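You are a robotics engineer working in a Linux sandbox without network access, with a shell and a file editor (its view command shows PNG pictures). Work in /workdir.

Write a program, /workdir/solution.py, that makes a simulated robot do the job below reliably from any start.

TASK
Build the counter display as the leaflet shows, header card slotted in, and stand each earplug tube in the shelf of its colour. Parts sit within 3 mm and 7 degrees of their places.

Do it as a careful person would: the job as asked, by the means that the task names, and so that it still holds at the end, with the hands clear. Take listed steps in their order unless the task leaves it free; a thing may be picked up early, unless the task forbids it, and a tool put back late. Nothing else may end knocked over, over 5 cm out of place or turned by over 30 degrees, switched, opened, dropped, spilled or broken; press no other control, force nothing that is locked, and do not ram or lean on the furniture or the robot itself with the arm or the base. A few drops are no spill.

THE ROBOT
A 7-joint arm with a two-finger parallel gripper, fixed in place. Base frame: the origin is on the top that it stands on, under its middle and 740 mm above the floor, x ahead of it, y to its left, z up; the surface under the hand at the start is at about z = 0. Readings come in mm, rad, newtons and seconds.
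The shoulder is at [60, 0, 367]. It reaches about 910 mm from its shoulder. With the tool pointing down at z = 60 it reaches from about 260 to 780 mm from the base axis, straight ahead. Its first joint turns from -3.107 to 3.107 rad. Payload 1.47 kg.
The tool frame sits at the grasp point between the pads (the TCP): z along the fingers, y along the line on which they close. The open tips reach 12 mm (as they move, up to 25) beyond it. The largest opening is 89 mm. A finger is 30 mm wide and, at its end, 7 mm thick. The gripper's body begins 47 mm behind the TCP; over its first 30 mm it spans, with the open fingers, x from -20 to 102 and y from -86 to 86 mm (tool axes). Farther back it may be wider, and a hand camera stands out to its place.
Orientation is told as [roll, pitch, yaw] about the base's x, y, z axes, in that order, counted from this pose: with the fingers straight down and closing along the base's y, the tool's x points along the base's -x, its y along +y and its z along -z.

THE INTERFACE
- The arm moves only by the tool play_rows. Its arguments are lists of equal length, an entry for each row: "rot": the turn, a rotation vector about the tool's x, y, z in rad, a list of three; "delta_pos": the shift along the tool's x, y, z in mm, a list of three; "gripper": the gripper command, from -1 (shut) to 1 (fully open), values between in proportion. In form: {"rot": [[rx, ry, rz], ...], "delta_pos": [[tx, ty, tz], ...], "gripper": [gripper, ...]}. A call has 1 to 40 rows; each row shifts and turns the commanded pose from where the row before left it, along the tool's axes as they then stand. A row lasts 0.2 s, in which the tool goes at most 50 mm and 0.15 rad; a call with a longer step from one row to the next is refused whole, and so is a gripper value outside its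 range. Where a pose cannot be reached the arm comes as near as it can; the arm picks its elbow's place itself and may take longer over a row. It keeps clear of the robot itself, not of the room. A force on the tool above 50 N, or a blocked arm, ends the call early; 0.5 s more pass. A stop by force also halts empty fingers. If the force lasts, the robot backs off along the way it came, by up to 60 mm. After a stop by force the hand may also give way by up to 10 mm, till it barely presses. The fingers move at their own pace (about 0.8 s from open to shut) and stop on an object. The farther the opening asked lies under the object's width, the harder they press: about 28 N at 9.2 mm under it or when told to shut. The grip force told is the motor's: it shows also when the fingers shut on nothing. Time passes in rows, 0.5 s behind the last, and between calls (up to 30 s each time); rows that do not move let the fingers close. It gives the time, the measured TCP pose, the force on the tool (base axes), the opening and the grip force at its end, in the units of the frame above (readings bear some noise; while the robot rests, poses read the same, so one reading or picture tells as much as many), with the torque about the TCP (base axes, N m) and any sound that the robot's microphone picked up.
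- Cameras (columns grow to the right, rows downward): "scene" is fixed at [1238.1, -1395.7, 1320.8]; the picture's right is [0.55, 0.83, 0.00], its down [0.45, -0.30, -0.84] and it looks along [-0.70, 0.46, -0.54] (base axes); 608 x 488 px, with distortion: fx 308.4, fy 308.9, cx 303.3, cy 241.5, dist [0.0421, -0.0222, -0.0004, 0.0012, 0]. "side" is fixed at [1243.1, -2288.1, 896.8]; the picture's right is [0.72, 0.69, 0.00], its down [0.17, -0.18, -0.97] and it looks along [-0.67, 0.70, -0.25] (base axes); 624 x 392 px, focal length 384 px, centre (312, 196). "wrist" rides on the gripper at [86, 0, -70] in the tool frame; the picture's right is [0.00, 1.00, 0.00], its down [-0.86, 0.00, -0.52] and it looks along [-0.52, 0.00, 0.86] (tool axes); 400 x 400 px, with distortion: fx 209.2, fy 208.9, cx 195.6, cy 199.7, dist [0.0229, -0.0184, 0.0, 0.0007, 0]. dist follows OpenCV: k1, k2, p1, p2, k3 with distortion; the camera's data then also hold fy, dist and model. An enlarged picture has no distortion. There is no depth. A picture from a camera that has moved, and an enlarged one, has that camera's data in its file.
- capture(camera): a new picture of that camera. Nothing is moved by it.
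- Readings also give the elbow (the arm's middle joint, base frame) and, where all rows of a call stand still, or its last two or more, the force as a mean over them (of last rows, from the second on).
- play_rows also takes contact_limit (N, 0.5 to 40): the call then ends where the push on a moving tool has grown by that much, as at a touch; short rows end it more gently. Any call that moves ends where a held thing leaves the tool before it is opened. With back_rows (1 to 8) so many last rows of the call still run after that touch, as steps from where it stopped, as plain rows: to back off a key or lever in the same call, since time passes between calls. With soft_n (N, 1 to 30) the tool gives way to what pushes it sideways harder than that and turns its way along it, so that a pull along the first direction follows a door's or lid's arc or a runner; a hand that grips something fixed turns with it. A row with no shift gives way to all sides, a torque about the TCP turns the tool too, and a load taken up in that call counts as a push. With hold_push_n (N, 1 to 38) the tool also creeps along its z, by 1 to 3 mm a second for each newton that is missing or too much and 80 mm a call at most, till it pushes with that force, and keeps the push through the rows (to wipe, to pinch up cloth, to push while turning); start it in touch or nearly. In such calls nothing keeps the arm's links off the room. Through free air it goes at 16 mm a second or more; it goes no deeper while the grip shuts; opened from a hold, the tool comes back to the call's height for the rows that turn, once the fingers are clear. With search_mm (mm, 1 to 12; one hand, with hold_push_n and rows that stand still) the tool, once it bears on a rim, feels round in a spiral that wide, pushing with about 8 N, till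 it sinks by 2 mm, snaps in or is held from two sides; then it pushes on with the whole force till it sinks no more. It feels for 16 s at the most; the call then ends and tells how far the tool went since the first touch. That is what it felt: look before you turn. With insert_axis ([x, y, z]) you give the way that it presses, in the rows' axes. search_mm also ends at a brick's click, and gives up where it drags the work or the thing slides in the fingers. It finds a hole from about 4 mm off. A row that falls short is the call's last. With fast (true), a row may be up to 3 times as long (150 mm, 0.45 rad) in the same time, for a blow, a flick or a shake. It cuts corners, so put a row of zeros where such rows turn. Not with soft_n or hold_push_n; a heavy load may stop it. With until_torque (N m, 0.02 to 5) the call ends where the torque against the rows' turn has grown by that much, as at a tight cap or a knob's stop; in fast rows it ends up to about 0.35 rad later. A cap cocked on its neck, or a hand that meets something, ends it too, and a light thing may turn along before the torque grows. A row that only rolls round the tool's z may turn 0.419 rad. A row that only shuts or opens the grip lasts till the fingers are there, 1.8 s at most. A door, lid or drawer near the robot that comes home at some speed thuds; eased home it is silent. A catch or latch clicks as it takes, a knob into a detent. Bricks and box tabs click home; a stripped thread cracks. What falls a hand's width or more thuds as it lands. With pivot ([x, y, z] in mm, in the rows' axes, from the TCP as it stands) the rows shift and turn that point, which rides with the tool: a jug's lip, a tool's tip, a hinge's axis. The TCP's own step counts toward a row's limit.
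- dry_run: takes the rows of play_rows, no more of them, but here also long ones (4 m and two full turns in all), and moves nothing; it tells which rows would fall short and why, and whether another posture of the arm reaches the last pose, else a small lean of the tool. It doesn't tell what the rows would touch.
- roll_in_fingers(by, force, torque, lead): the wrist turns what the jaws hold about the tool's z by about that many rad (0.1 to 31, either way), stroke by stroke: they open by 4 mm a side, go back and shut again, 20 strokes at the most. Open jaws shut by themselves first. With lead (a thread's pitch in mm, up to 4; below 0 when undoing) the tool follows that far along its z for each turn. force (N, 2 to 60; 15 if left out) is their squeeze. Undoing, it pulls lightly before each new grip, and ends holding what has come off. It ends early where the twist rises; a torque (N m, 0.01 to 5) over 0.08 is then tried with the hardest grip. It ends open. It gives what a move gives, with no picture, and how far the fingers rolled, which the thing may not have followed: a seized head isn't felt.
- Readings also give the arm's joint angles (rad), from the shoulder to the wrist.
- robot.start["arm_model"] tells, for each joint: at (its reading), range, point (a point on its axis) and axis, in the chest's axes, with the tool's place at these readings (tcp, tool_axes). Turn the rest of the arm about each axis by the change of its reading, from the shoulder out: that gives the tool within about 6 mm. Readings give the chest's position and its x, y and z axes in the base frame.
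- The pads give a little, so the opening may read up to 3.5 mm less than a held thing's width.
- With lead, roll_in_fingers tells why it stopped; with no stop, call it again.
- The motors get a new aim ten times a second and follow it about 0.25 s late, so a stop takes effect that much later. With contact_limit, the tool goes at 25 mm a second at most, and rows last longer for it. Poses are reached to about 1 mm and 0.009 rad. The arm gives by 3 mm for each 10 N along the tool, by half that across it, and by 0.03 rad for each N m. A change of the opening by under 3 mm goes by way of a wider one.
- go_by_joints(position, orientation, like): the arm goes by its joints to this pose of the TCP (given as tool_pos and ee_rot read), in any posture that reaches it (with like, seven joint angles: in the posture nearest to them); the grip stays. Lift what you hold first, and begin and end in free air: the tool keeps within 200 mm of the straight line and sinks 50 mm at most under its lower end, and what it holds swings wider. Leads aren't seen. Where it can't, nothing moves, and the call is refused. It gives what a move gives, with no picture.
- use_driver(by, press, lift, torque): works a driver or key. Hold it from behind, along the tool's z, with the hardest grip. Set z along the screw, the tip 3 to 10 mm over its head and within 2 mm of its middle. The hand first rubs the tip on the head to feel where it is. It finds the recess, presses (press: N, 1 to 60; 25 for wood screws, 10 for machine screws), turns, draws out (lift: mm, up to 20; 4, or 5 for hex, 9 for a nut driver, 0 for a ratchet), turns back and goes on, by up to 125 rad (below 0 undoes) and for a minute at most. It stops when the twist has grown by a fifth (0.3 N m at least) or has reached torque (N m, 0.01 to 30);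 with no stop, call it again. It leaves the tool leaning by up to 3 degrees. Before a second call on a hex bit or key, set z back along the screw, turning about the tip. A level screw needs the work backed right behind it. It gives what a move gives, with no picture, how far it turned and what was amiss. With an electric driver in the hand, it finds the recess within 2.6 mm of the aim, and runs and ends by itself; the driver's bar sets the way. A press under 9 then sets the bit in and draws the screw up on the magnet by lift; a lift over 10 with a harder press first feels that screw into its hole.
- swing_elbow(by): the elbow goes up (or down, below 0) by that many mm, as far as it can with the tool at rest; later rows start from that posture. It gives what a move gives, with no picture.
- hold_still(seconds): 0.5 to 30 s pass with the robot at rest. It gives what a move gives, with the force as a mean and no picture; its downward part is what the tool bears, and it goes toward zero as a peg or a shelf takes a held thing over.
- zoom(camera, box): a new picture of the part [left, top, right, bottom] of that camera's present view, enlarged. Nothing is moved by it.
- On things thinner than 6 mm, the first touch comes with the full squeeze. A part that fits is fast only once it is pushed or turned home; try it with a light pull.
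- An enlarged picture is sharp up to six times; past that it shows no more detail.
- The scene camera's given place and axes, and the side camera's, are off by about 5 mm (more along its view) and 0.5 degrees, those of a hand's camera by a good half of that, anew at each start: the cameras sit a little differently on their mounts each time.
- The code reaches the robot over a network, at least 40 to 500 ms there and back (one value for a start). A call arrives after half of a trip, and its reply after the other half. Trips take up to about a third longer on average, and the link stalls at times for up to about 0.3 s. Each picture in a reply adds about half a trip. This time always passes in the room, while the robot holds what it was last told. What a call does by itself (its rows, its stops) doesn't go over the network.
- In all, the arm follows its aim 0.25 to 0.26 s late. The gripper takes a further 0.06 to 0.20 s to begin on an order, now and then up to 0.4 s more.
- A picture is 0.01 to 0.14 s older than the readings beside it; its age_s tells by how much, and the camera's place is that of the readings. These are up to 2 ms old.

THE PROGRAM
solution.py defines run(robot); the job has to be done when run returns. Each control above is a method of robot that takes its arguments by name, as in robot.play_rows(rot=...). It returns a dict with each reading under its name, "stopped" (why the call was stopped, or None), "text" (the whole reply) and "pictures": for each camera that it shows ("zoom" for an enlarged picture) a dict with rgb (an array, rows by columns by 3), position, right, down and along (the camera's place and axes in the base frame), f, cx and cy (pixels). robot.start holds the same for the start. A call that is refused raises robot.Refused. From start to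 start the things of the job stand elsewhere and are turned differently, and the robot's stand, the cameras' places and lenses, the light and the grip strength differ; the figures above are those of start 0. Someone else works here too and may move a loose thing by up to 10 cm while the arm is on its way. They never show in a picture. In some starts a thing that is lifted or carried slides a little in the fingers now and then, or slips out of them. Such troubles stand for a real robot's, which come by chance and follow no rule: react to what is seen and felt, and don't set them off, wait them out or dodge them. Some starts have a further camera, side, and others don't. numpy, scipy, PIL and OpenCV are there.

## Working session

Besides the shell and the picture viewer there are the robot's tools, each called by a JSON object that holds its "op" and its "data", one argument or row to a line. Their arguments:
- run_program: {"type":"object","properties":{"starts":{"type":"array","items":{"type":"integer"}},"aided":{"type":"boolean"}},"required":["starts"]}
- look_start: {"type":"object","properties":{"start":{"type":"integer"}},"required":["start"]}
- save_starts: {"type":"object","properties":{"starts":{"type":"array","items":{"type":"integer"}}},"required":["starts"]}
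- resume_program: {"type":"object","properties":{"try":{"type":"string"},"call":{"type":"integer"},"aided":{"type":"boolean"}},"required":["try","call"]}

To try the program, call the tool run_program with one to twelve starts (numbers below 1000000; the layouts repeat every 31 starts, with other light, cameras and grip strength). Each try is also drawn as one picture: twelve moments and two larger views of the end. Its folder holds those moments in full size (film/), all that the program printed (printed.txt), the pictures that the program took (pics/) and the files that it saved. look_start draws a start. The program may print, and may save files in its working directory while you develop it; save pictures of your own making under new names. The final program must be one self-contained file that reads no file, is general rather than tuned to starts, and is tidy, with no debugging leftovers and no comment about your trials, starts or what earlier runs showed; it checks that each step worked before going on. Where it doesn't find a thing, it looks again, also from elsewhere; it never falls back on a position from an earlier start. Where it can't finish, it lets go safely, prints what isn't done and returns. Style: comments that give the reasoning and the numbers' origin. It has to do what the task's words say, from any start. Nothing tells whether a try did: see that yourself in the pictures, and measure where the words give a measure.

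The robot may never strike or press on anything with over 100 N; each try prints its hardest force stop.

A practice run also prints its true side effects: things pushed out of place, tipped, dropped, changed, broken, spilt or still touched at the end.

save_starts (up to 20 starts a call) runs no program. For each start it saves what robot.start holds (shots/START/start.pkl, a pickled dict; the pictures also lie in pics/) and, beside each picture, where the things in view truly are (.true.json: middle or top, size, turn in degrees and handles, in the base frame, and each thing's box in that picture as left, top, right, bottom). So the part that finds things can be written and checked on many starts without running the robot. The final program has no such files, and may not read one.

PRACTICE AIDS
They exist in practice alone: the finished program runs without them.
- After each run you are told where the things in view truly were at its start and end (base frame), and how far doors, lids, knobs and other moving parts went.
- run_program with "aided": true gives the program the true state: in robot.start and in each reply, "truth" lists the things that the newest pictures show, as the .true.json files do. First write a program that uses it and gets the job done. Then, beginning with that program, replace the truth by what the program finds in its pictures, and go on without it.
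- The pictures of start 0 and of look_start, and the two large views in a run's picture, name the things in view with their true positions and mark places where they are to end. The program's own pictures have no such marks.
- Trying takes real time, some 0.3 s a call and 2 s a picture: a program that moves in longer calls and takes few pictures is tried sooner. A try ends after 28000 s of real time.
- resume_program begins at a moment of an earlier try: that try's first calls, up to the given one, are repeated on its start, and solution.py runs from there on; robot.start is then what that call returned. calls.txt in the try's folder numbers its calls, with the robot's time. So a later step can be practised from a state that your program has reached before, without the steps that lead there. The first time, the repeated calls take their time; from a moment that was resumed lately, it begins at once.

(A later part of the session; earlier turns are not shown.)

```bash
cd /workdir && cat src/d_vision.py src/d_wedges.py
```

```text
# ---------------------------------------------------------------------------
# Pictures.  Only the wrist camera is used: it can go close, and its mounting
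# error can be measured, since it stays the same however the hand is turned.
# ---------------------------------------------------------------------------
def ramp(value, middle, width):
    return np.clip(0.5 + (value - middle) / width, 0, 1)


class Lens:
    """What all pictures share: the camera's pose on the tool and the colour cast."""

    def __init__(self, data, tool):
        axes = Rotation.from_matrix(np.array([data["right"], data["down"], data["along"]]).T).as_matrix()
        self.nominal = inv(tool) @ pose(data["position"], axes)
        self.mount, self.cast = self.nominal, np.zeros(2)

    def balance(self, pictures):
        """The table is grey and fills much of the view: its colour is the cast."""
        chroma = np.concatenate([p.chroma[p.light > 4] for p in pictures])
        for reach in (0.25, 0.12, 0.08, 0.08):
            self.cast = np.median(chroma[np.abs(chroma - self.cast).max(1) < reach], 0)
        for picture in pictures:
            picture.maps.clear()


class Picture:
    def __init__(self, data, lens, tool, opening):
        self.lens, self.tool, self.f = lens, tool, data["f"]
        self.centre = np.array([data["cx"], data["cy"]]) - 0.5  # counted from the first pixel's middle
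        self.rgb = cv2.GaussianBlur(data["rgb"].astype(np.float32), (0, 0), 0.6)
        logs = np.log(self.rgb + 5)  # the offset keeps the grain of black things from counting as colour
        self.chroma, self.light = logs[..., [0, 2]] - logs[..., 1:2], np.log(self.rgb.mean(2) + 5)
        self.maps = {}
        self.hand = finger_boxes(opening).at(tool)

    @property
    def camera(self):
        return self.tool @ self.lens.mount

    def project(self, points):
        """Pixels and depths."""
        p = apply(inv(self.camera), points)
        return self.centre + self.f * p[..., :2] / np.maximum(p[..., 2:], 1.0), p[..., 2]

    def feature(self, name):
        """A map that runs from 0 to 1 with how much a pixel looks like the named material.

        The limits lie midway between the materials' colours in log(R/G) and log(B/G)."""
        if name not in self.maps:
            r, b = np.moveaxis(self.chroma - self.lens.cast.astype(np.float32), 2, 0)
            self.maps[name] = {
                "red": lambda: ramp(np.minimum(r - 0.5, r + 0.6 * b - 0.38), 0, 0.2),
                "green": lambda: ramp(np.minimum.reduce([-r - 0.5 * b - 0.58, -r - 0.2, 0.1 - b]), 0, 0.16),
                "blue": lambda: ramp(np.minimum.reduce([b - r - 0.28, b - 0.08, 0.04 - r]), 0, 0.2),
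                "wood": lambda: ramp(np.minimum.reduce([r - b - 0.25, r - 0.05, 0.25 - r - 0.6 * b]), 0, 0.16),
                "warm": lambda: (self.rgb[..., 0] - self.rgb[..., 2]) / 60,
                "cold": lambda: (self.rgb[..., 2] - self.rgb[..., 0]) / 60,
                "brown": lambda: r / 0.12,
                "dark": lambda: -self.light / 0.35,
            }[name]().astype(np.float32)
        return self.maps[name]

    def edge_strength(self, reach):
        """For each direction, a map of how much more of an edge there is within `reach` pixels than all round."""
        reach = int(round(1.6 ** round(np.log(reach) / np.log(1.6)))) if reach > 0.8 else 0
        if "edges" not in self.maps:
            logs = np.log(self.rgb + 12)
            gx, gy = (cv2.Sobel(logs, -1, *order, scale=1 / 8) for order in ((1, 0), (0, 1)))
            angles = 2 * np.pi * np.arange(DIRECTIONS, dtype=np.float32)[:, None, None] / DIRECTIONS
            power = (gx ** 2 + gy ** 2).sum(2)
            aligned = (np.cos(angles) * (gy ** 2 - gx ** 2).sum(2) - np.sin(angles) * 2 * (gx * gy).sum(2)) / (power + 1e-9)
            self.maps["edges"] = ramp(aligned, 0.7, 0.4) * np.sqrt(power) / (np.sqrt(power) + 0.03)
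        if reach not in self.maps:
            disc = cv2.getStructuringElement(cv2.MORPH_ELLIPSE, (2 * (reach // 2) + 1,) * 2)
            near = [cv2.GaussianBlur(cv2.dilate(layer, disc), (0, 0), 0.5 + reach / 2) for layer in self.maps["edges"]]
            self.maps[reach] = np.array([layer - cv2.blur(layer, (6 * reach + 15,) * 2) for layer in near]) * (2 - 0.5 ** reach)
        return self.maps[reach]

    @staticmethod
    def read(image, pixels, outside=np.nan):
        """The image's values at any pixels."""
        places = np.moveaxis(pixels[..., ::-1], -1, 0)
        if image.ndim == 3:
            return np.stack([Picture.read(image[..., c], pixels, outside) for c in range(image.shape[2])], -1)
        return ndimage.map_coordinates(image, places, order=1, cval=outside, prefilter=False)

    def depths(self, boxes):
        """The depth, for each pixel, of the nearest of the boxes and the hand itself."""
        boxes, size = boxes + self.hand, np.array(self.light.shape[::-1])
        nearest = np.full(self.light.shape, 1e4, np.float32)
        nearest[int(max(0, self.centre[1] + 0.64 * self.f)):] = 0  # the camera's own housing
        for T, half, corners in zip(boxes.poses, boxes.halves, boxes.corners()):
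            pixels, depth = self.project(corners)
            low, high = (np.clip(edge, 0, size).astype(int) for edge in (pixels.min(0), pixels.max(0) + 2))
            if depth.max() < 1 or (high <= low).any():
                continue
            view = (inv(T) @ self.camera).astype(np.float32)
            u, v = (((np.arange(low[i], high[i]) - self.centre[i]) / self.f).astype(np.float32) for i in (0, 1))
            enter, leave = 0, np.inf
            for row, reach in zip(view, half.astype(np.float32)):
                slope = 1 / (u * row[0] + v[:, None] * row[1] + row[2] + 1e-9)
                one, other = (-reach - row[3]) * slope, (reach - row[3]) * slope
                enter, leave = np.maximum(enter, np.minimum(one, other)), np.minimum(leave, np.maximum(one, other))
            window = nearest[low[1]:high[1], low[0]:high[0]]
            np.minimum(window, np.where(enter < leave, enter, np.inf), out=window)
        return ndimage.minimum_filter(nearest, 5)  # a little wider, for blur and small errors

    def outline(self, corners, spacing):
        """Points along the outline of a convex solid, and the outward directions in the picture."""
        pixels, depth = self.project(corners)
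        if depth.min() < 15:
            return np.zeros((0, 3)), np.zeros((0, 2))
        ring = cv2.convexHull(pixels.astype(np.float32), returnPoints=False)[:, 0]
        ring = np.append(ring, ring[0])
        run = np.append(0, np.cumsum(np.linalg.norm(np.diff(pixels[ring], axis=0), axis=1)))
        marks = np.arange(0.5, run[-1], max(2.0, spacing * self.f / depth.mean()))
        edge = np.searchsorted(run, marks) - 1
        share = ((marks - run[edge]) / (run[edge + 1] - run[edge]))[:, None]
        a, b = ring[edge], ring[edge + 1]
        return corners[a] + share * (corners[b] - corners[a]), unit(pixels[b] - pixels[a])[:, ::-1] * [1, -1]

    def edges(self, feature, pixels, outward, reach):
        """How far outward, within `reach` pixels, the feature ends; NaN where it doesn't."""
        offsets = np.arange(-np.ceil(reach) - 4, np.ceil(reach) + 5)
        line = pixels[:, None] + offsets[:, None] * outward[:, None]
        value, rgb = np.nan_to_num(self.read(self.feature(feature), line), nan=-99), self.read(self.rgb, line, 0)
        fall = np.where(value[:, 6:-2] > -99, value[:, 2:-6] - value[:, 6:-2], 0)
        steep = np.linalg.norm(rgb[:, 2:] - rgb[:, :-2], axis=2)
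        near = 1 - 0.4 * (offsets[4:-4] / (reach + 1)) ** 2
        best = (np.clip(fall, 0, 1) * near * steep[:, 3:-3] ** 0.3).argmax(1)
        # A colour limit is crossed off the true edge; the steepest change of the raw colour is not.
        around = best[:, None] + np.arange(1, 6)
        weight = np.take_along_axis(steep, around, 1) ** 3 + 1e-9
        found = (weight * offsets[around + 1]).sum(1) / weight.sum(1)
        return np.where(fall[np.arange(len(best)), best] > 0.4, found, np.nan)


Fit = collections.namedtuple("Fit", "pose share found sought")


def fit(pictures, shapes, guess, leeway, reaches=(6, 3, 1.5), hiding=NOTHING, lens_leeway=None, spacing=2.0):
    """Moves a thing so that its outlines lie on the edges in the pictures.

    shapes: (feature, corners of a convex solid in the thing's frame).
    leeway: how far the thing may be from the guess, along and about its own axes.
    reaches: how far (mm) edges are sought, round by round.  With lens_leeway the camera's
    mounting error is fitted too.  Tells the pose and how much of the outline was found."""
    lens, T = pictures[0].lens, guess.copy()
    stiffness = 1 / np.append(leeway, [1e-6] * 6 if lens_leeway is None else lens_leeway) ** 2
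    covers = [picture.depths(hiding) for picture in pictures]
    for reach in reaches:
        rows, misses, noises, sought = [], [], [], 0
        for picture, cover in zip(pictures, covers):
            for feature, corners in shapes:
                points, outward = picture.outline(apply(T, corners), spacing)
                pixels, depth = picture.project(points)
                seen = picture.read(cover, pixels, 0) > depth - 4
                if not seen.any():
                    continue
                points, outward, pixels, depth = points[seen], outward[seen], pixels[seen], depth[seen]
                scale = depth / picture.f
                found = picture.edges(feature, pixels, outward, max(2.0, reach / scale.mean()))
                # An edge point spans a plane with the camera; the outline's point has to lie in it.
                plane = np.column_stack([outward, -((outward * (pixels - picture.centre)).sum(1) + found) / picture.f])
                plane, local = unit(plane), apply(inv(picture.camera), points)
                own = plane @ picture.camera[:3, :3].T @ guess[:3, :3]
                lever = (points - T[:3, 3]) @ guess[:3, :3]
                good = np.isfinite(found)
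                rows.append(np.hstack([own, np.cross(lever, own), -plane, -np.cross(local, plane)])[good])
                misses.append((plane * local).sum(1)[good])
                noises.append(np.hypot(0.5 * scale, 0.15)[good])
                sought += len(points)
        if sum(map(len, misses)) < 8:
            return Fit(guess, 0.0, 0, sought)
        rows, misses, noises = (np.concatenate(x) for x in (rows, misses, noises))
        offset, error = inv(guess) @ T, np.eye(4) if lens_leeway is None else inv(lens.nominal) @ lens.mount
        so_far = np.concatenate([offset[:3, 3], turn_of(offset), error[:3, 3], turn_of(error)])
        step = np.zeros(12)
        for slack in np.linspace(reach / 2, reach / 10, 6):
            # Neighbouring points err alike, so eight of them count as one.
            weight = 1 / (8 * noises ** 2) / (1 + ((misses + rows @ step) / np.hypot(slack, noises)) ** 2) ** 2
            step = -np.linalg.solve(rows.T * weight @ rows + np.diag(stiffness),
                                    rows.T @ (weight * misses) + stiffness * so_far)
        T = guess @ pose(offset[:3, 3] + step[:3], turn(step[3:6]) @ offset[:3, :3])
        if lens_leeway is not None:
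            lens.mount = lens.mount @ pose(step[6:9], turn(step[9:]))
    found = np.sum(np.abs(misses + rows @ step) < 2 * noises + 0.3)
    return Fit(T, found / sought, found, sought)


# ---------------------------------------------------------------------------
# Matching a part's edges.  This needs no colour, so it also works in shade, for wood on wood,
# and for a thing that is half hidden between the fingers.
# ---------------------------------------------------------------------------
DIRECTIONS = 8  # in which a picture's edges are sorted


def edge_points(starts, ends, faces, others, facing, spacing):
    """Rows of: point, direction, the normals of the two faces that meet there, the least and the most
    of them that face the eye when the edge shows, and the length that the point stands for."""
    rows = []
    for start, end, face, other, limits in zip(starts, ends, faces, others, np.broadcast_to(facing, (len(starts), 2))):
        length = np.linalg.norm(end - start)
        count = int(np.ceil(length / spacing))
        rows += [[*start + (i + 0.5) / count * (end - start), *unit(end - start), *face, *other, *limits, length / count]
                 for i in range(count)]
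    return np.array(rows, np.float32)


def walls(outline, z):
    """The sides of an anticlockwise outline: their starts, ends and outward normals."""
    starts = np.column_stack([outline, np.full(len(outline), z)])
    ends = np.roll(starts, -1, 0)
    return starts, ends, unit(np.cross(ends - starts, EZ))


def rim(outline, z, slopes, facing=(1, 2), spacing=3.0):
    """An edge along the outline, between faces whose normals rise by these angles (degrees)."""
    starts, ends, outward = walls(outline, z)
    return edge_points(starts, ends, *[np.cos(a) * outward + np.sin(a) * EZ for a in np.radians(slopes)], facing, spacing)


def uprights(outline, low, high, spacing=3.0):
    """The edges up a prism's wall.  Where the wall is round, only its silhouette shows."""
    starts, _, after = walls(outline, low)
    before = np.roll(after, 1, 0)
    bend = np.cross(before, after)[:, 2]
    return edge_points(starts, starts + (high - low) * EZ, before, after,
                       np.column_stack([1 + (bend < -0.6), 1 + (np.abs(bend) > 0.6)]), spacing)


def plate(outline, half, spacing, axes=np.eye(3)):
    """The edges of a plate, whose own x, y and z lie along the given axes."""
    outline = np.array(outline, float)
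    rows = np.vstack([rim(outline, way * half, (0, way * 90), spacing=spacing) for way in (1, -1)]
                     + [uprights(outline, -half, half, spacing)])
    rows[:, :12] = (rows[:, :12].reshape(-1, 3) @ axes).reshape(-1, 12)
    return rows


class EdgeSearch:
    """Rates poses of a thing by how well its edges lie on edges of the same direction in the pictures."""

    def __init__(self, pictures, thing, hiding=NOTHING):
        self.pictures, self.thing, self.edges = pictures, thing, thing.edges
        self.covers = [picture.depths(hiding) for picture in pictures]
        self.random = np.random.default_rng(0)

    def evidence(self, poses, reach):
        """For each pose: the length of edge (mm) that is found within `reach` mm, and the length sought."""
        every = max(1, int(reach))
        edges, found, sought = self.edges[::every], np.zeros(len(poses)), np.full(len(poses), 1e-6)
        for picture, cover in zip(self.pictures, self.covers):
            views = (inv(picture.camera) @ poses).astype(np.float32)
            strength = picture.edge_strength(reach * picture.f / max(60, np.median(views[:, 2, 3])))
            for batch in (slice(first, first + 5000) for first in range(0, len(poses), 5000)):
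                R, t = views[batch, :3, :3], views[batch, :3, 3]
                eye = -np.einsum("nji,nj->ni", R, t)
                facing = sum((eye @ face.T > (face * edges[:, :3]).sum(1)).astype(np.int8)
                             for face in (edges[:, 6:9], edges[:, 9:12]))
                n, m = np.nonzero((facing >= edges[:, 12]) & (facing <= edges[:, 13]))
                x, y, depth = (R @ edges[:, :3].T + t[..., None])[n, :, m].T
                dx, dy, dz = (R @ edges[:, 3:6].T)[n, :, m].T
                x, y = x / np.maximum(depth, 1), y / np.maximum(depth, 1)
                dx, dy = dx - x * dz, dy - y * dz
                column, row = (np.rint(picture.centre[i] + picture.f * v).astype(int) for i, v in enumerate((x, y)))
                seen = (column >= 0) & (column < cover.shape[1]) & (row >= 0) & (row < cover.shape[0]) & (depth > 15)
                column, row = column * seen, row * seen
                seen &= cover[row, column] > depth - 4
                length = seen * every * edges[m, 14] * np.minimum(np.hypot(dx, dy), 1)
                direction = np.rint(np.arctan2(dy, dx) / np.pi * DIRECTIONS).astype(int) % DIRECTIONS
                found[batch] += np.bincount(n, length * strength[direction, row, column], len(R))
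                sought[batch] += np.bincount(n, length, len(R))
        return found, sought

    def best(self, poses, reach, free=np.ones(6), axes=np.eye(3), penalty=lambda poses: 0):
        """Begins from the poses and, with a reach that shrinks to 0.3 mm, varies the best of them at random.

        free: how freely they shift along and turn about the given axes."""
        poses, free = np.reshape(poses, (-1, 4, 4)), np.asarray(free)
        for step in np.geomspace(reach, 0.3, 4 + int(3 * np.log(reach / 0.3))):
            found, sought = self.evidence(poses, step)
            order = np.argsort(penalty(poses) + 0.08 * sought - found)[:4000]  # an edge that is missing counts against
            best = Fit(poses[order[0]], found[order[0]] / sought[order[0]], found[order[0]], sought[order[0]])
            # Of poses that are alike only the best goes on, so that no one guess crowds out the others.
            cells = np.rint(placed(poses[order], self.thing.marks).reshape(len(order), -1) / (5 * step))
            unlike = np.sort(np.unique(cells, axis=0, return_index=True)[1])[:int(min(200, 8 + 50 * step))]
            poses = np.repeat(poses[order[unlike]], max(24, 300 // len(unlike)), 0)
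            noise = self.random.normal(0, 0.4 * step, (2, len(poses), 3))
            noise[:, ::len(poses) // len(unlike)] = 0
            spin = np.einsum("nij,nj->ni", poses[:, :3, :3], noise[1] / self.thing.sway)
            poses = moved(poses, (noise[0] * free[:3]) @ axes.T, (spin @ axes * free[3:]) @ axes.T,
                          placed(poses, self.thing.marks).mean(1))
        return best
```

```bash
cd /workdir && cat src/e_parts.py src/f_find.py
```

```text
# ---------------------------------------------------------------------------
# The parts.  Sizes are measured from close-up pictures of them.  The board's frame has
# its origin on the table under the plinth's middle, x to the right and y to the leaflet.
# ---------------------------------------------------------------------------
COLOURS = ("red", "green", "blue")
BOARD_TOP, PLINTH_TOP, SLOT_FLOOR = 11.0, 27.0, 16.0
SLOT_X = 75.0                                     # of the plinth's, the shelves' and the card's slots
STEPS = ((-46.0, 24.0), (-8.0, 49.0), (30.0, 74.0))  # a side's tabs (y) and the steps under them (z)
FORK_Y, FORK_FLOOR, NOTCH_TOP = 57.0, 100.0, 22.0
HOLES_X, HOLE_DEPTH, HOLE_RADIUS = (-40.0, 0.0, 40.0), 12.0, 9.8
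SHELF_HALF = np.array([90.0, 17.0, 7.5])
TUBE_RADIUS, TUBE_HALF, TUBE_SEAM = 9.0, 23.5, 10.5
SIDE_HOLDERS_X, CARD_HOLDER = (-170.0, -250.0), (-210.0, 112.0)


def block(*span):
    return Boxes.of(span).corners()[0]


def prism(outline, low, high):
    return np.array([(x, y, z) for x, y in outline for z in (low, high)])


def circle(radius, count=24):
    angles = np.arange(count) * 2 * np.pi / count
    return radius * np.column_stack([np.cos(angles), np.sin(angles)])


SHELF_OUTLINE = np.array([circle(3, 12)[(3 * k + i) % 12] + corner * (SHELF_HALF[:2] - 3)
                          for k, corner in enumerate(((1, 1), (-1, 1), (-1, -1), (1, -1))) for i in range(4)])
BOARD = (-340, 340, -140, 140, 0, BOARD_TOP)
RACKS = ((110.5, 321, -126.4, -94, BOARD_TOP, 21.6), (-299.7, -131.2, -126.4, -94, BOARD_TOP, 21.6))
HOLDERS = tuple((x - 12, x + 12, -73, 73, BOARD_TOP, 21) for x in SIDE_HOLDERS_X) + (
    (-260, -158, 102, 123, BOARD_TOP, 23),)
PLINTH = (-95, 95, -80, 80, BOARD_TOP, PLINTH_TOP)
FITTINGS = Boxes.of(*RACKS, *HOLDERS, PLINTH, (-105, 105, -90, 90, BOARD_TOP, 19))
BOARD_SHAPES = [("warm", block(*BOARD[:4], BOARD_TOP - 0.1, BOARD_TOP))] + [("cold", block(*r)) for r in RACKS]
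PLINTH_SHAPES = [("brown", block(*PLINTH))] + [
    ("dark", block(x - 3.7, x + 3.7, -66.3, 66.3, PLINTH_TOP - 0.6, PLINTH_TOP - 0.5)) for x in (-SLOT_X, SLOT_X)]
ROBOT_BOXES = Boxes.of((-150, 139, -134, 217, 0, 104), (8, 112, -52, 52, 104, 430))  # its plate and column
TABLE = Boxes.of((-1500, 1500, -1500, 1500, -100, 0))
WALL = Boxes.of((-900, 900, 390, 490, 0, 1200))

# The leaflet's frame: origin where its sheet, leaning back by 30 degrees, would meet the table.
SHEET = pose(axes=turn(EX * np.pi / 3))
LEAFLET_BOXES = Boxes.of((-211, 211, 4, 306, -8, 0)).at(SHEET) + Boxes.of((-211, 211, 5, 197, 0, 6))
DRAWINGS = [apply(SHEET, prism(outline, -0.1, 0)) for outline in (
    ((60, 17), (141, 17), (141, 86), (60, 86)),                            # the display from above
    ((-137, 37), (-93, 17), (-64, 39), (-68, 77), (-114, 93), (-121, 68)),  # the finished display
    ((-197, 220), (-140, 197), (-105, 224), (-162, 249)))]                 # the plinth
STEP_DRAWINGS = apply(SHEET, block(-205, 205, 100, 280, -0.1, 0))
DRAWN_ROWS = (31.5, 48.0, 64.5)  # of the three shelves in the view from above, front to back


class Thing:
    """A loose part: its pose is None while it isn't known.

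    boxes, corners, edges: its solid, its convex hull and its edges.
    marks: a few points that tell its poses apart; inside: points that show its colour.
    sway: the lever (mm) with which a turn about each of its axes shows.
    depth: how far it goes down from where it may first touch the display."""
    slack = (13.0, 8.0)  # by how much the fingers open wider than it: as a rule, and where it is tight
    steepest = 0.85      # the most that the tool may lean when it sets the thing in
    sure = 0.24          # the share of its edges that shows when it is there; a wrong place gives half of that

    def __init__(self, colour=None):
        self.colour, self.pose, self.last, self.placed = colour, None, None, False

    def alike(self, T):
        """The poses that can't be told from T."""
        return T[None]

    def __str__(self):
        return f"{self.colour or ''} {type(self).__name__.lower()}".strip()


class Side(Thing):
    """Origin in the middle of its foot, x across its thickness, y towards the post."""
    boxes = Boxes.of(*[(-2.5, 2.5, y - 19, 65, 0, z) for y, z in STEPS],
                     *[(-2.5, 2.5, y - 8, y + 8, z, z + 14) for y, z in STEPS], (-2.5, 2.5, 49, 65, 74, 130))
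    corners = prism(((-65, 0), (65, 0), (65, 130), (49, 130), (-65, 33)), -2.5, 2.5)[:, [2, 0, 1]]
    edges = plate([(-65, 0), (65, 0), (65, 130), (59, 130), (59, 100), (55, 100), (55, 130), (49, 130)] + [
        (y + dy, z + dz) for y, z in STEPS[::-1]
        for dy, dz in ((19, 0), (8, 0), (8, 12), (6, 14), (-6, 14), (-8, 12), (-8, 0), (-19, 0))],
        2.5, 2.5, np.array([EY, EZ, EX]))
    marks, sway = np.array([(0, -65, 0), (0, 65, 0), (0, 57, 130.0)]), np.array([80, 65, 65])
    depth, seated_within, steepest = PLINTH_TOP - SLOT_FLOOR, 4.0, 1.25


class Card(Thing):
    """Origin in the middle of its foot, the print facing -y."""
    boxes = Boxes.of((-95, 95, -1.5, 1.5, 12, 80), (-50, 50, -1.5, 1.5, 0, 12))
    corners = prism(((-95, 12), (-50, 0), (50, 0), (95, 12), (95, 80), (-95, 80)), -1.5, 1.5)[:, [0, 2, 1]]
    edges = plate([(x * way, z) for way in (1, -1) for x, z in (
        (50, 0), (50, 12), (72, 12), (72, 22), (78, 22), (78, 12), (95, 12), (95, 80))[::way]],
        1.5, 4.0, np.array([EX, EZ, -EY]))
    marks, sway = np.array([(-95, 0, 60), (95, 0, 60), (0, 0, 0.0)]), np.array([40, 95, 95])
    # Seen edgeways, it doesn't show whether it has slid in the fingers; but once it is
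    # well inside the forks it may be let go, and a picture from the front tells the rest.
    depth, seated_within = 40.0, 27.0

    def __str__(self):
        return "header card"


class Shelf(Thing):
    """Origin in its middle, x along it, the holes facing +z."""
    boxes = Boxes([np.eye(4)], [SHELF_HALF])
    corners = prism(SHELF_OUTLINE, -SHELF_HALF[2], SHELF_HALF[2])
    edges = np.vstack([plate(SHELF_OUTLINE, SHELF_HALF[2], 3.0)]
                      + [rim(circle(HOLE_RADIUS) + (x, 0), SHELF_HALF[2] - 1, (90, 90)) for x in HOLES_X])
    marks, sway = np.array([(-90, 0, -10), (90, 0, -10), (0, 0, 20.0)]), np.array([17, 90, 90])
    inside = grid(np.linspace(-86, 86, 9), (-13, 0, 13), [SHELF_HALF[2] - 1]).reshape(-1, 3)
    depth, seated_within = 14.0, 2.5
    rests = (0.0,)  # turns about its x in which a search by colour begins

    def alike(self, T):
        return np.array([T, T @ pose(axes=turn(EZ * np.pi))])

    @staticmethod
    def guesses(T):
        """A coloured strip may be any of its long faces, level or rolled."""
        rolls = np.arange(16) * np.pi / 8
        return [shifted(T, (7 - under) * EZ) @ pose(axes=turn(EX * roll))
                for roll, under in zip(rolls, 7.5 + 9.5 * np.abs(np.sin(rolls)) ** 2)]


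class Tube(Thing):
    """Origin in the middle of its body, z towards the cap with its ring."""
    boxes = Boxes.of((-8.3, 8.3, -8.3, 8.3, -TUBE_HALF, TUBE_HALF), (-4, 4, -4, 4, TUBE_HALF, TUBE_HALF + 7))
    corners = prism(circle(TUBE_RADIUS), -TUBE_HALF, TUBE_HALF)
    edges = np.vstack([uprights(circle(TUBE_RADIUS), -22.5, 22.2),
                       rim(circle(8.0), -23.5, (-90, -45)), rim(circle(TUBE_RADIUS), -22.5, (-45, 0), (1, 1)),
                       rim(circle(7.5), 23.7, (90, 45)), rim(circle(TUBE_RADIUS), 22.2, (45, 0), (1, 1)),
                       *[rim(circle(TUBE_RADIUS), TUBE_SEAM + z, (0, 0)) for z in (-0.6, 0.6)]])
    marks, sway = np.outer((-TUBE_HALF, TUBE_HALF), EZ), np.array([20, 20, np.inf])
    inside = np.vstack([prism(circle(6.5, 4), -20, 20), prism(circle(6.5, 4), -7, 7), prism([(0, 0)], -14, 14)])
    depth, seated_within, sure = HOLE_DEPTH, 5.0, 0.36
    rests = (0.0, 0.0, 0.9, np.pi / 2)

    def alike(self, T):
        """Turned about its axis; if it leans or lies, beginning where its y is level."""
        first = np.arctan2(T[2, 1], T[2, 0]) if abs(T[2, 2]) < 0.98 else 0.0
        return np.array([T @ pose(axes=turn(EZ * (first + i * np.pi / 12))) for i in range(24)])

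    @staticmethod
    def guesses(T):
        return [T if T[2, 2] > 0 else T @ pose(axes=turn(EX * np.pi))]


# ---------------------------------------------------------------------------
# Finding things in sets of pictures
# ---------------------------------------------------------------------------
SLIDING = (20, 20, 0.1, 1e-4, 1e-4, 0.1)  # the leeway of a thing that lies flat


def seen_values(pictures, covers, images, points):
    """Each picture's value at the points, 0 where they are hidden or out of view."""
    values = []
    for picture, cover, image in zip(pictures, covers, images):
        pixels, depth = picture.project(points)
        column, row = (np.clip(pixels[..., i] + 0.5, 0, cover.shape[1 - i] - 1).astype(int) for i in (0, 1))
        seen = (np.abs(pixels[..., 0] - column) < 1) & (np.abs(pixels[..., 1] - row) < 1) & (depth > 15)
        seen &= cover[row, column] > depth - 3
        values.append(image[row, column] * (seen if image.ndim == 2 else seen[..., None]))
    return values


def agreement(values):
    """From -1 to 1: how well the pictures that have a say agree; a lone one counts for little."""
    return sum(values) / (sum(np.abs(v) for v in values) + 1.2)


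def find_board(pictures):
    """Slides the board's plan, wood with grey racks on it, over a map of where wood is seen."""
    cell, span = 6.0, np.arange(-1020, 1021, 6.0)
    points = grid(span, span, [BOARD_TOP])[:, :, 0]
    images = [(2 * p.feature("wood") - 1) * (1 - sum(p.feature(c) for c in COLOURS)) for p in pictures]
    wood = agreement(seen_values(pictures, [p.depths(ROBOT_BOXES) for p in pictures], images, points))
    window, best = grid(*[np.arange(-70, 71) * cell] * 2, [BOARD_TOP - 1])[:, :, 0], (0.0, None)
    for yaw in np.radians(np.arange(-180, 180, 4)):
        local = window @ turn(EZ * yaw)
        edge = Boxes.of(BOARD).distance(local)[..., 0]
        plan = np.where(edge < 0, 1.0, np.where(edge < 30, -2.0, 0.0))
        plan[(Boxes.of(*RACKS).distance(local + 5 * EZ) < 0).any(-1)] = -4.0
        match = cv2.filter2D(wood, -1, plan / np.abs(plan).sum(), borderType=cv2.BORDER_CONSTANT)
        if match.max() > best[0]:
            best = match.max(), level(*points.reshape(-1, 3)[match.argmax(), :2], yaw)
    if best[0] < 0.15:
        return None
    board = fit(pictures, BOARD_SHAPES, best[1], SLIDING, (25, 15, 8, 5), ROBOT_BOXES, spacing=6)
    return board.pose if board.share > 0.2 else None


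def find_leaflet(pictures, board, hiding):
    """Seeks the leaflet behind the board by its three darkest drawings."""
    inner = np.vstack([d.mean(0) + share * (d[::2] - d.mean(0)) for d in DRAWINGS for share in (0.3, 0.75)])
    outer = np.vstack([d.mean(0) + 1.35 * (d[::2] - d.mean(0)) for d in DRAWINGS])
    guesses = np.array([board @ level(*g) for g in grid(
        np.arange(-180, 181, 9), np.arange(130, 281, 7), np.arange(-0.24, 0.25, 0.08)).reshape(-1, 3)])
    front = [p for p in pictures if apply(inv(board @ level(0, 175, 0) @ SHEET), p.camera[:3, 3])[2] > 120]
    covers = [p.depths(hiding) for p in front]
    images = [np.clip(4 * (p.light - ndimage.maximum_filter(p.light, 45)) + 1.6, -1, 1) for p in front]

    def paper(points):
        return agreement(seen_values(front, covers, images, placed(guesses, points))).mean(1)

    if not front:
        return None
    guess = guesses[(paper(outer) - paper(inner)).argmax()]
    leaflet = fit(front, [("dark", d) for d in DRAWINGS], guess, SLIDING, (12, 8, 4, 3), hiding, spacing=4)
    return leaflet.pose if leaflet.share > 0.4 else None


def read_order(pictures, leaflet, hiding):
    """The shelves' colours from front to back, as the leaflet's view from above shows them."""
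    rows = apply(leaflet @ SHEET, grid(np.arange(68, 135, 4.0), DRAWN_ROWS, [0.0])[:, :, 0])
    images = [np.stack([p.feature(c) for c in COLOURS], -1) for p in pictures]
    counts = sum(seen_values(pictures, [p.depths(hiding) for p in pictures], images, rows)).sum(0)
    order = [COLOURS[i] for i in counts.argmax(1)]
    return order if len(set(order)) == 3 and (counts.max(1) > 0.6 * counts.sum(1) + 2).all() else None


class ColourSearch:
    """Finds shelves and tubes as the places that show their colour from every direction."""

    def __init__(self, pictures, hiding, space):
        self.pictures, self.hiding = pictures, hiding
        self.covers = [p.depths(hiding) for p in pictures]
        self.votes = []
        for picture in pictures:
            colours = np.stack([picture.feature(c) for c in COLOURS], -1)
            # A pixel of another part's colour has no say: that part may stand in front.
            self.votes.append(np.where(colours > 0.5, 1, np.where(colours.max(2, keepdims=True) > 0.5, 0, -1)).astype(np.int8))
        self.space = space[self.score(space).max(1) > 0.2]
        self.random = np.random.default_rng(0)

    def score(self, points, channel=slice(None)):
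        return agreement(seen_values(self.pictures, self.covers, [v[..., channel] for v in self.votes], points))

    def explain(self, corners, channel=slice(None)):
        """Colour inside this solid's outline is accounted for and points to nothing else."""
        for picture, vote in zip(self.pictures, self.votes):
            pixels, depth = picture.project(corners)
            if depth.min() > 15:
                mask = np.zeros(vote.shape[:2], np.uint8)
                cv2.fillConvexPoly(mask, cv2.convexHull(pixels.round().astype(np.int32)), 1)
                mask = cv2.dilate(mask, np.ones((5, 5))) > 0
                vote[mask, channel] = np.minimum(vote[mask, channel], 0)

    def find(self, thing):
        """The best pose for the thing, or None: a random search, then a fit to the edges."""
        channel, count = COLOURS.index(thing.colour), 3000
        for _ in range(4):
            seeds = self.space[self.score(self.space, channel) > 0.3]
            if len(seeds) < 3:
                return None
            poses = np.tile(np.eye(4), (count, 1, 1))
            poses[:, :3, :3] = (turn(np.outer(self.random.uniform(0, 2 * np.pi, count), EZ))
                                @ turn(np.outer(self.random.choice(thing.rests, count), EX)))
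            poses[:, :3, 3] = self.random.choice(seeds, count)
            for spread in (8, 6, 5, 4, 3, 2, 1.5, 1, 0):
                points = placed(poses, thing.inside)
                scores = np.where(points[..., 2] > 0, self.score(points, channel), -1).mean(1)
                poses = np.repeat(poses[np.argsort(-scores)[:int(5 + 5 * spread)]], 16, 0)
                noise = self.random.normal(0, 0.6 * spread, (len(poses), 6))
                noise[::16] = 0
                poses[:, :3, :3] = poses[:, :3, :3] @ turn(noise[:, 3:] / np.maximum(thing.sway, 20))
                poses[:, :3, 3] += noise[:, :3]
            if scores.max() < 0.25:
                return None
            best = EdgeSearch(self.pictures, thing, self.hiding).best(
                [guess for T in poses[::16] for guess in thing.guesses(T)], 4.0)
            DEBUG.append((str(thing), best))
            if plausible(thing, best, self.hiding):
                self.explain(apply(best.pose, thing.corners), channel)
                return best.pose
            self.explain(apply(poses[0], thing.corners), channel)
        return None


DEBUG = []
def plausible(thing, seen, hiding):
    """What is real shows its edges and rests on something."""
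    corners = apply(seen.pose, thing.corners)
    return seen.share > 0.5 * thing.sure and corners[:, 2].min() > -5 and (hiding + TABLE).distance(corners).min() < 7


def coloured_share(pictures, thing, T, hiding):
    """How much of what should be seen of the thing shows its colour."""
    covers, points = [p.depths(hiding) for p in pictures], apply(T, thing.inside)
    seen = sum(seen_values(pictures, covers, [np.ones(p.light.shape) for p in pictures], points)).sum()
    return sum(seen_values(pictures, covers, [p.feature(thing.colour) for p in pictures], points)).sum() / seen if seen else 1.0
```

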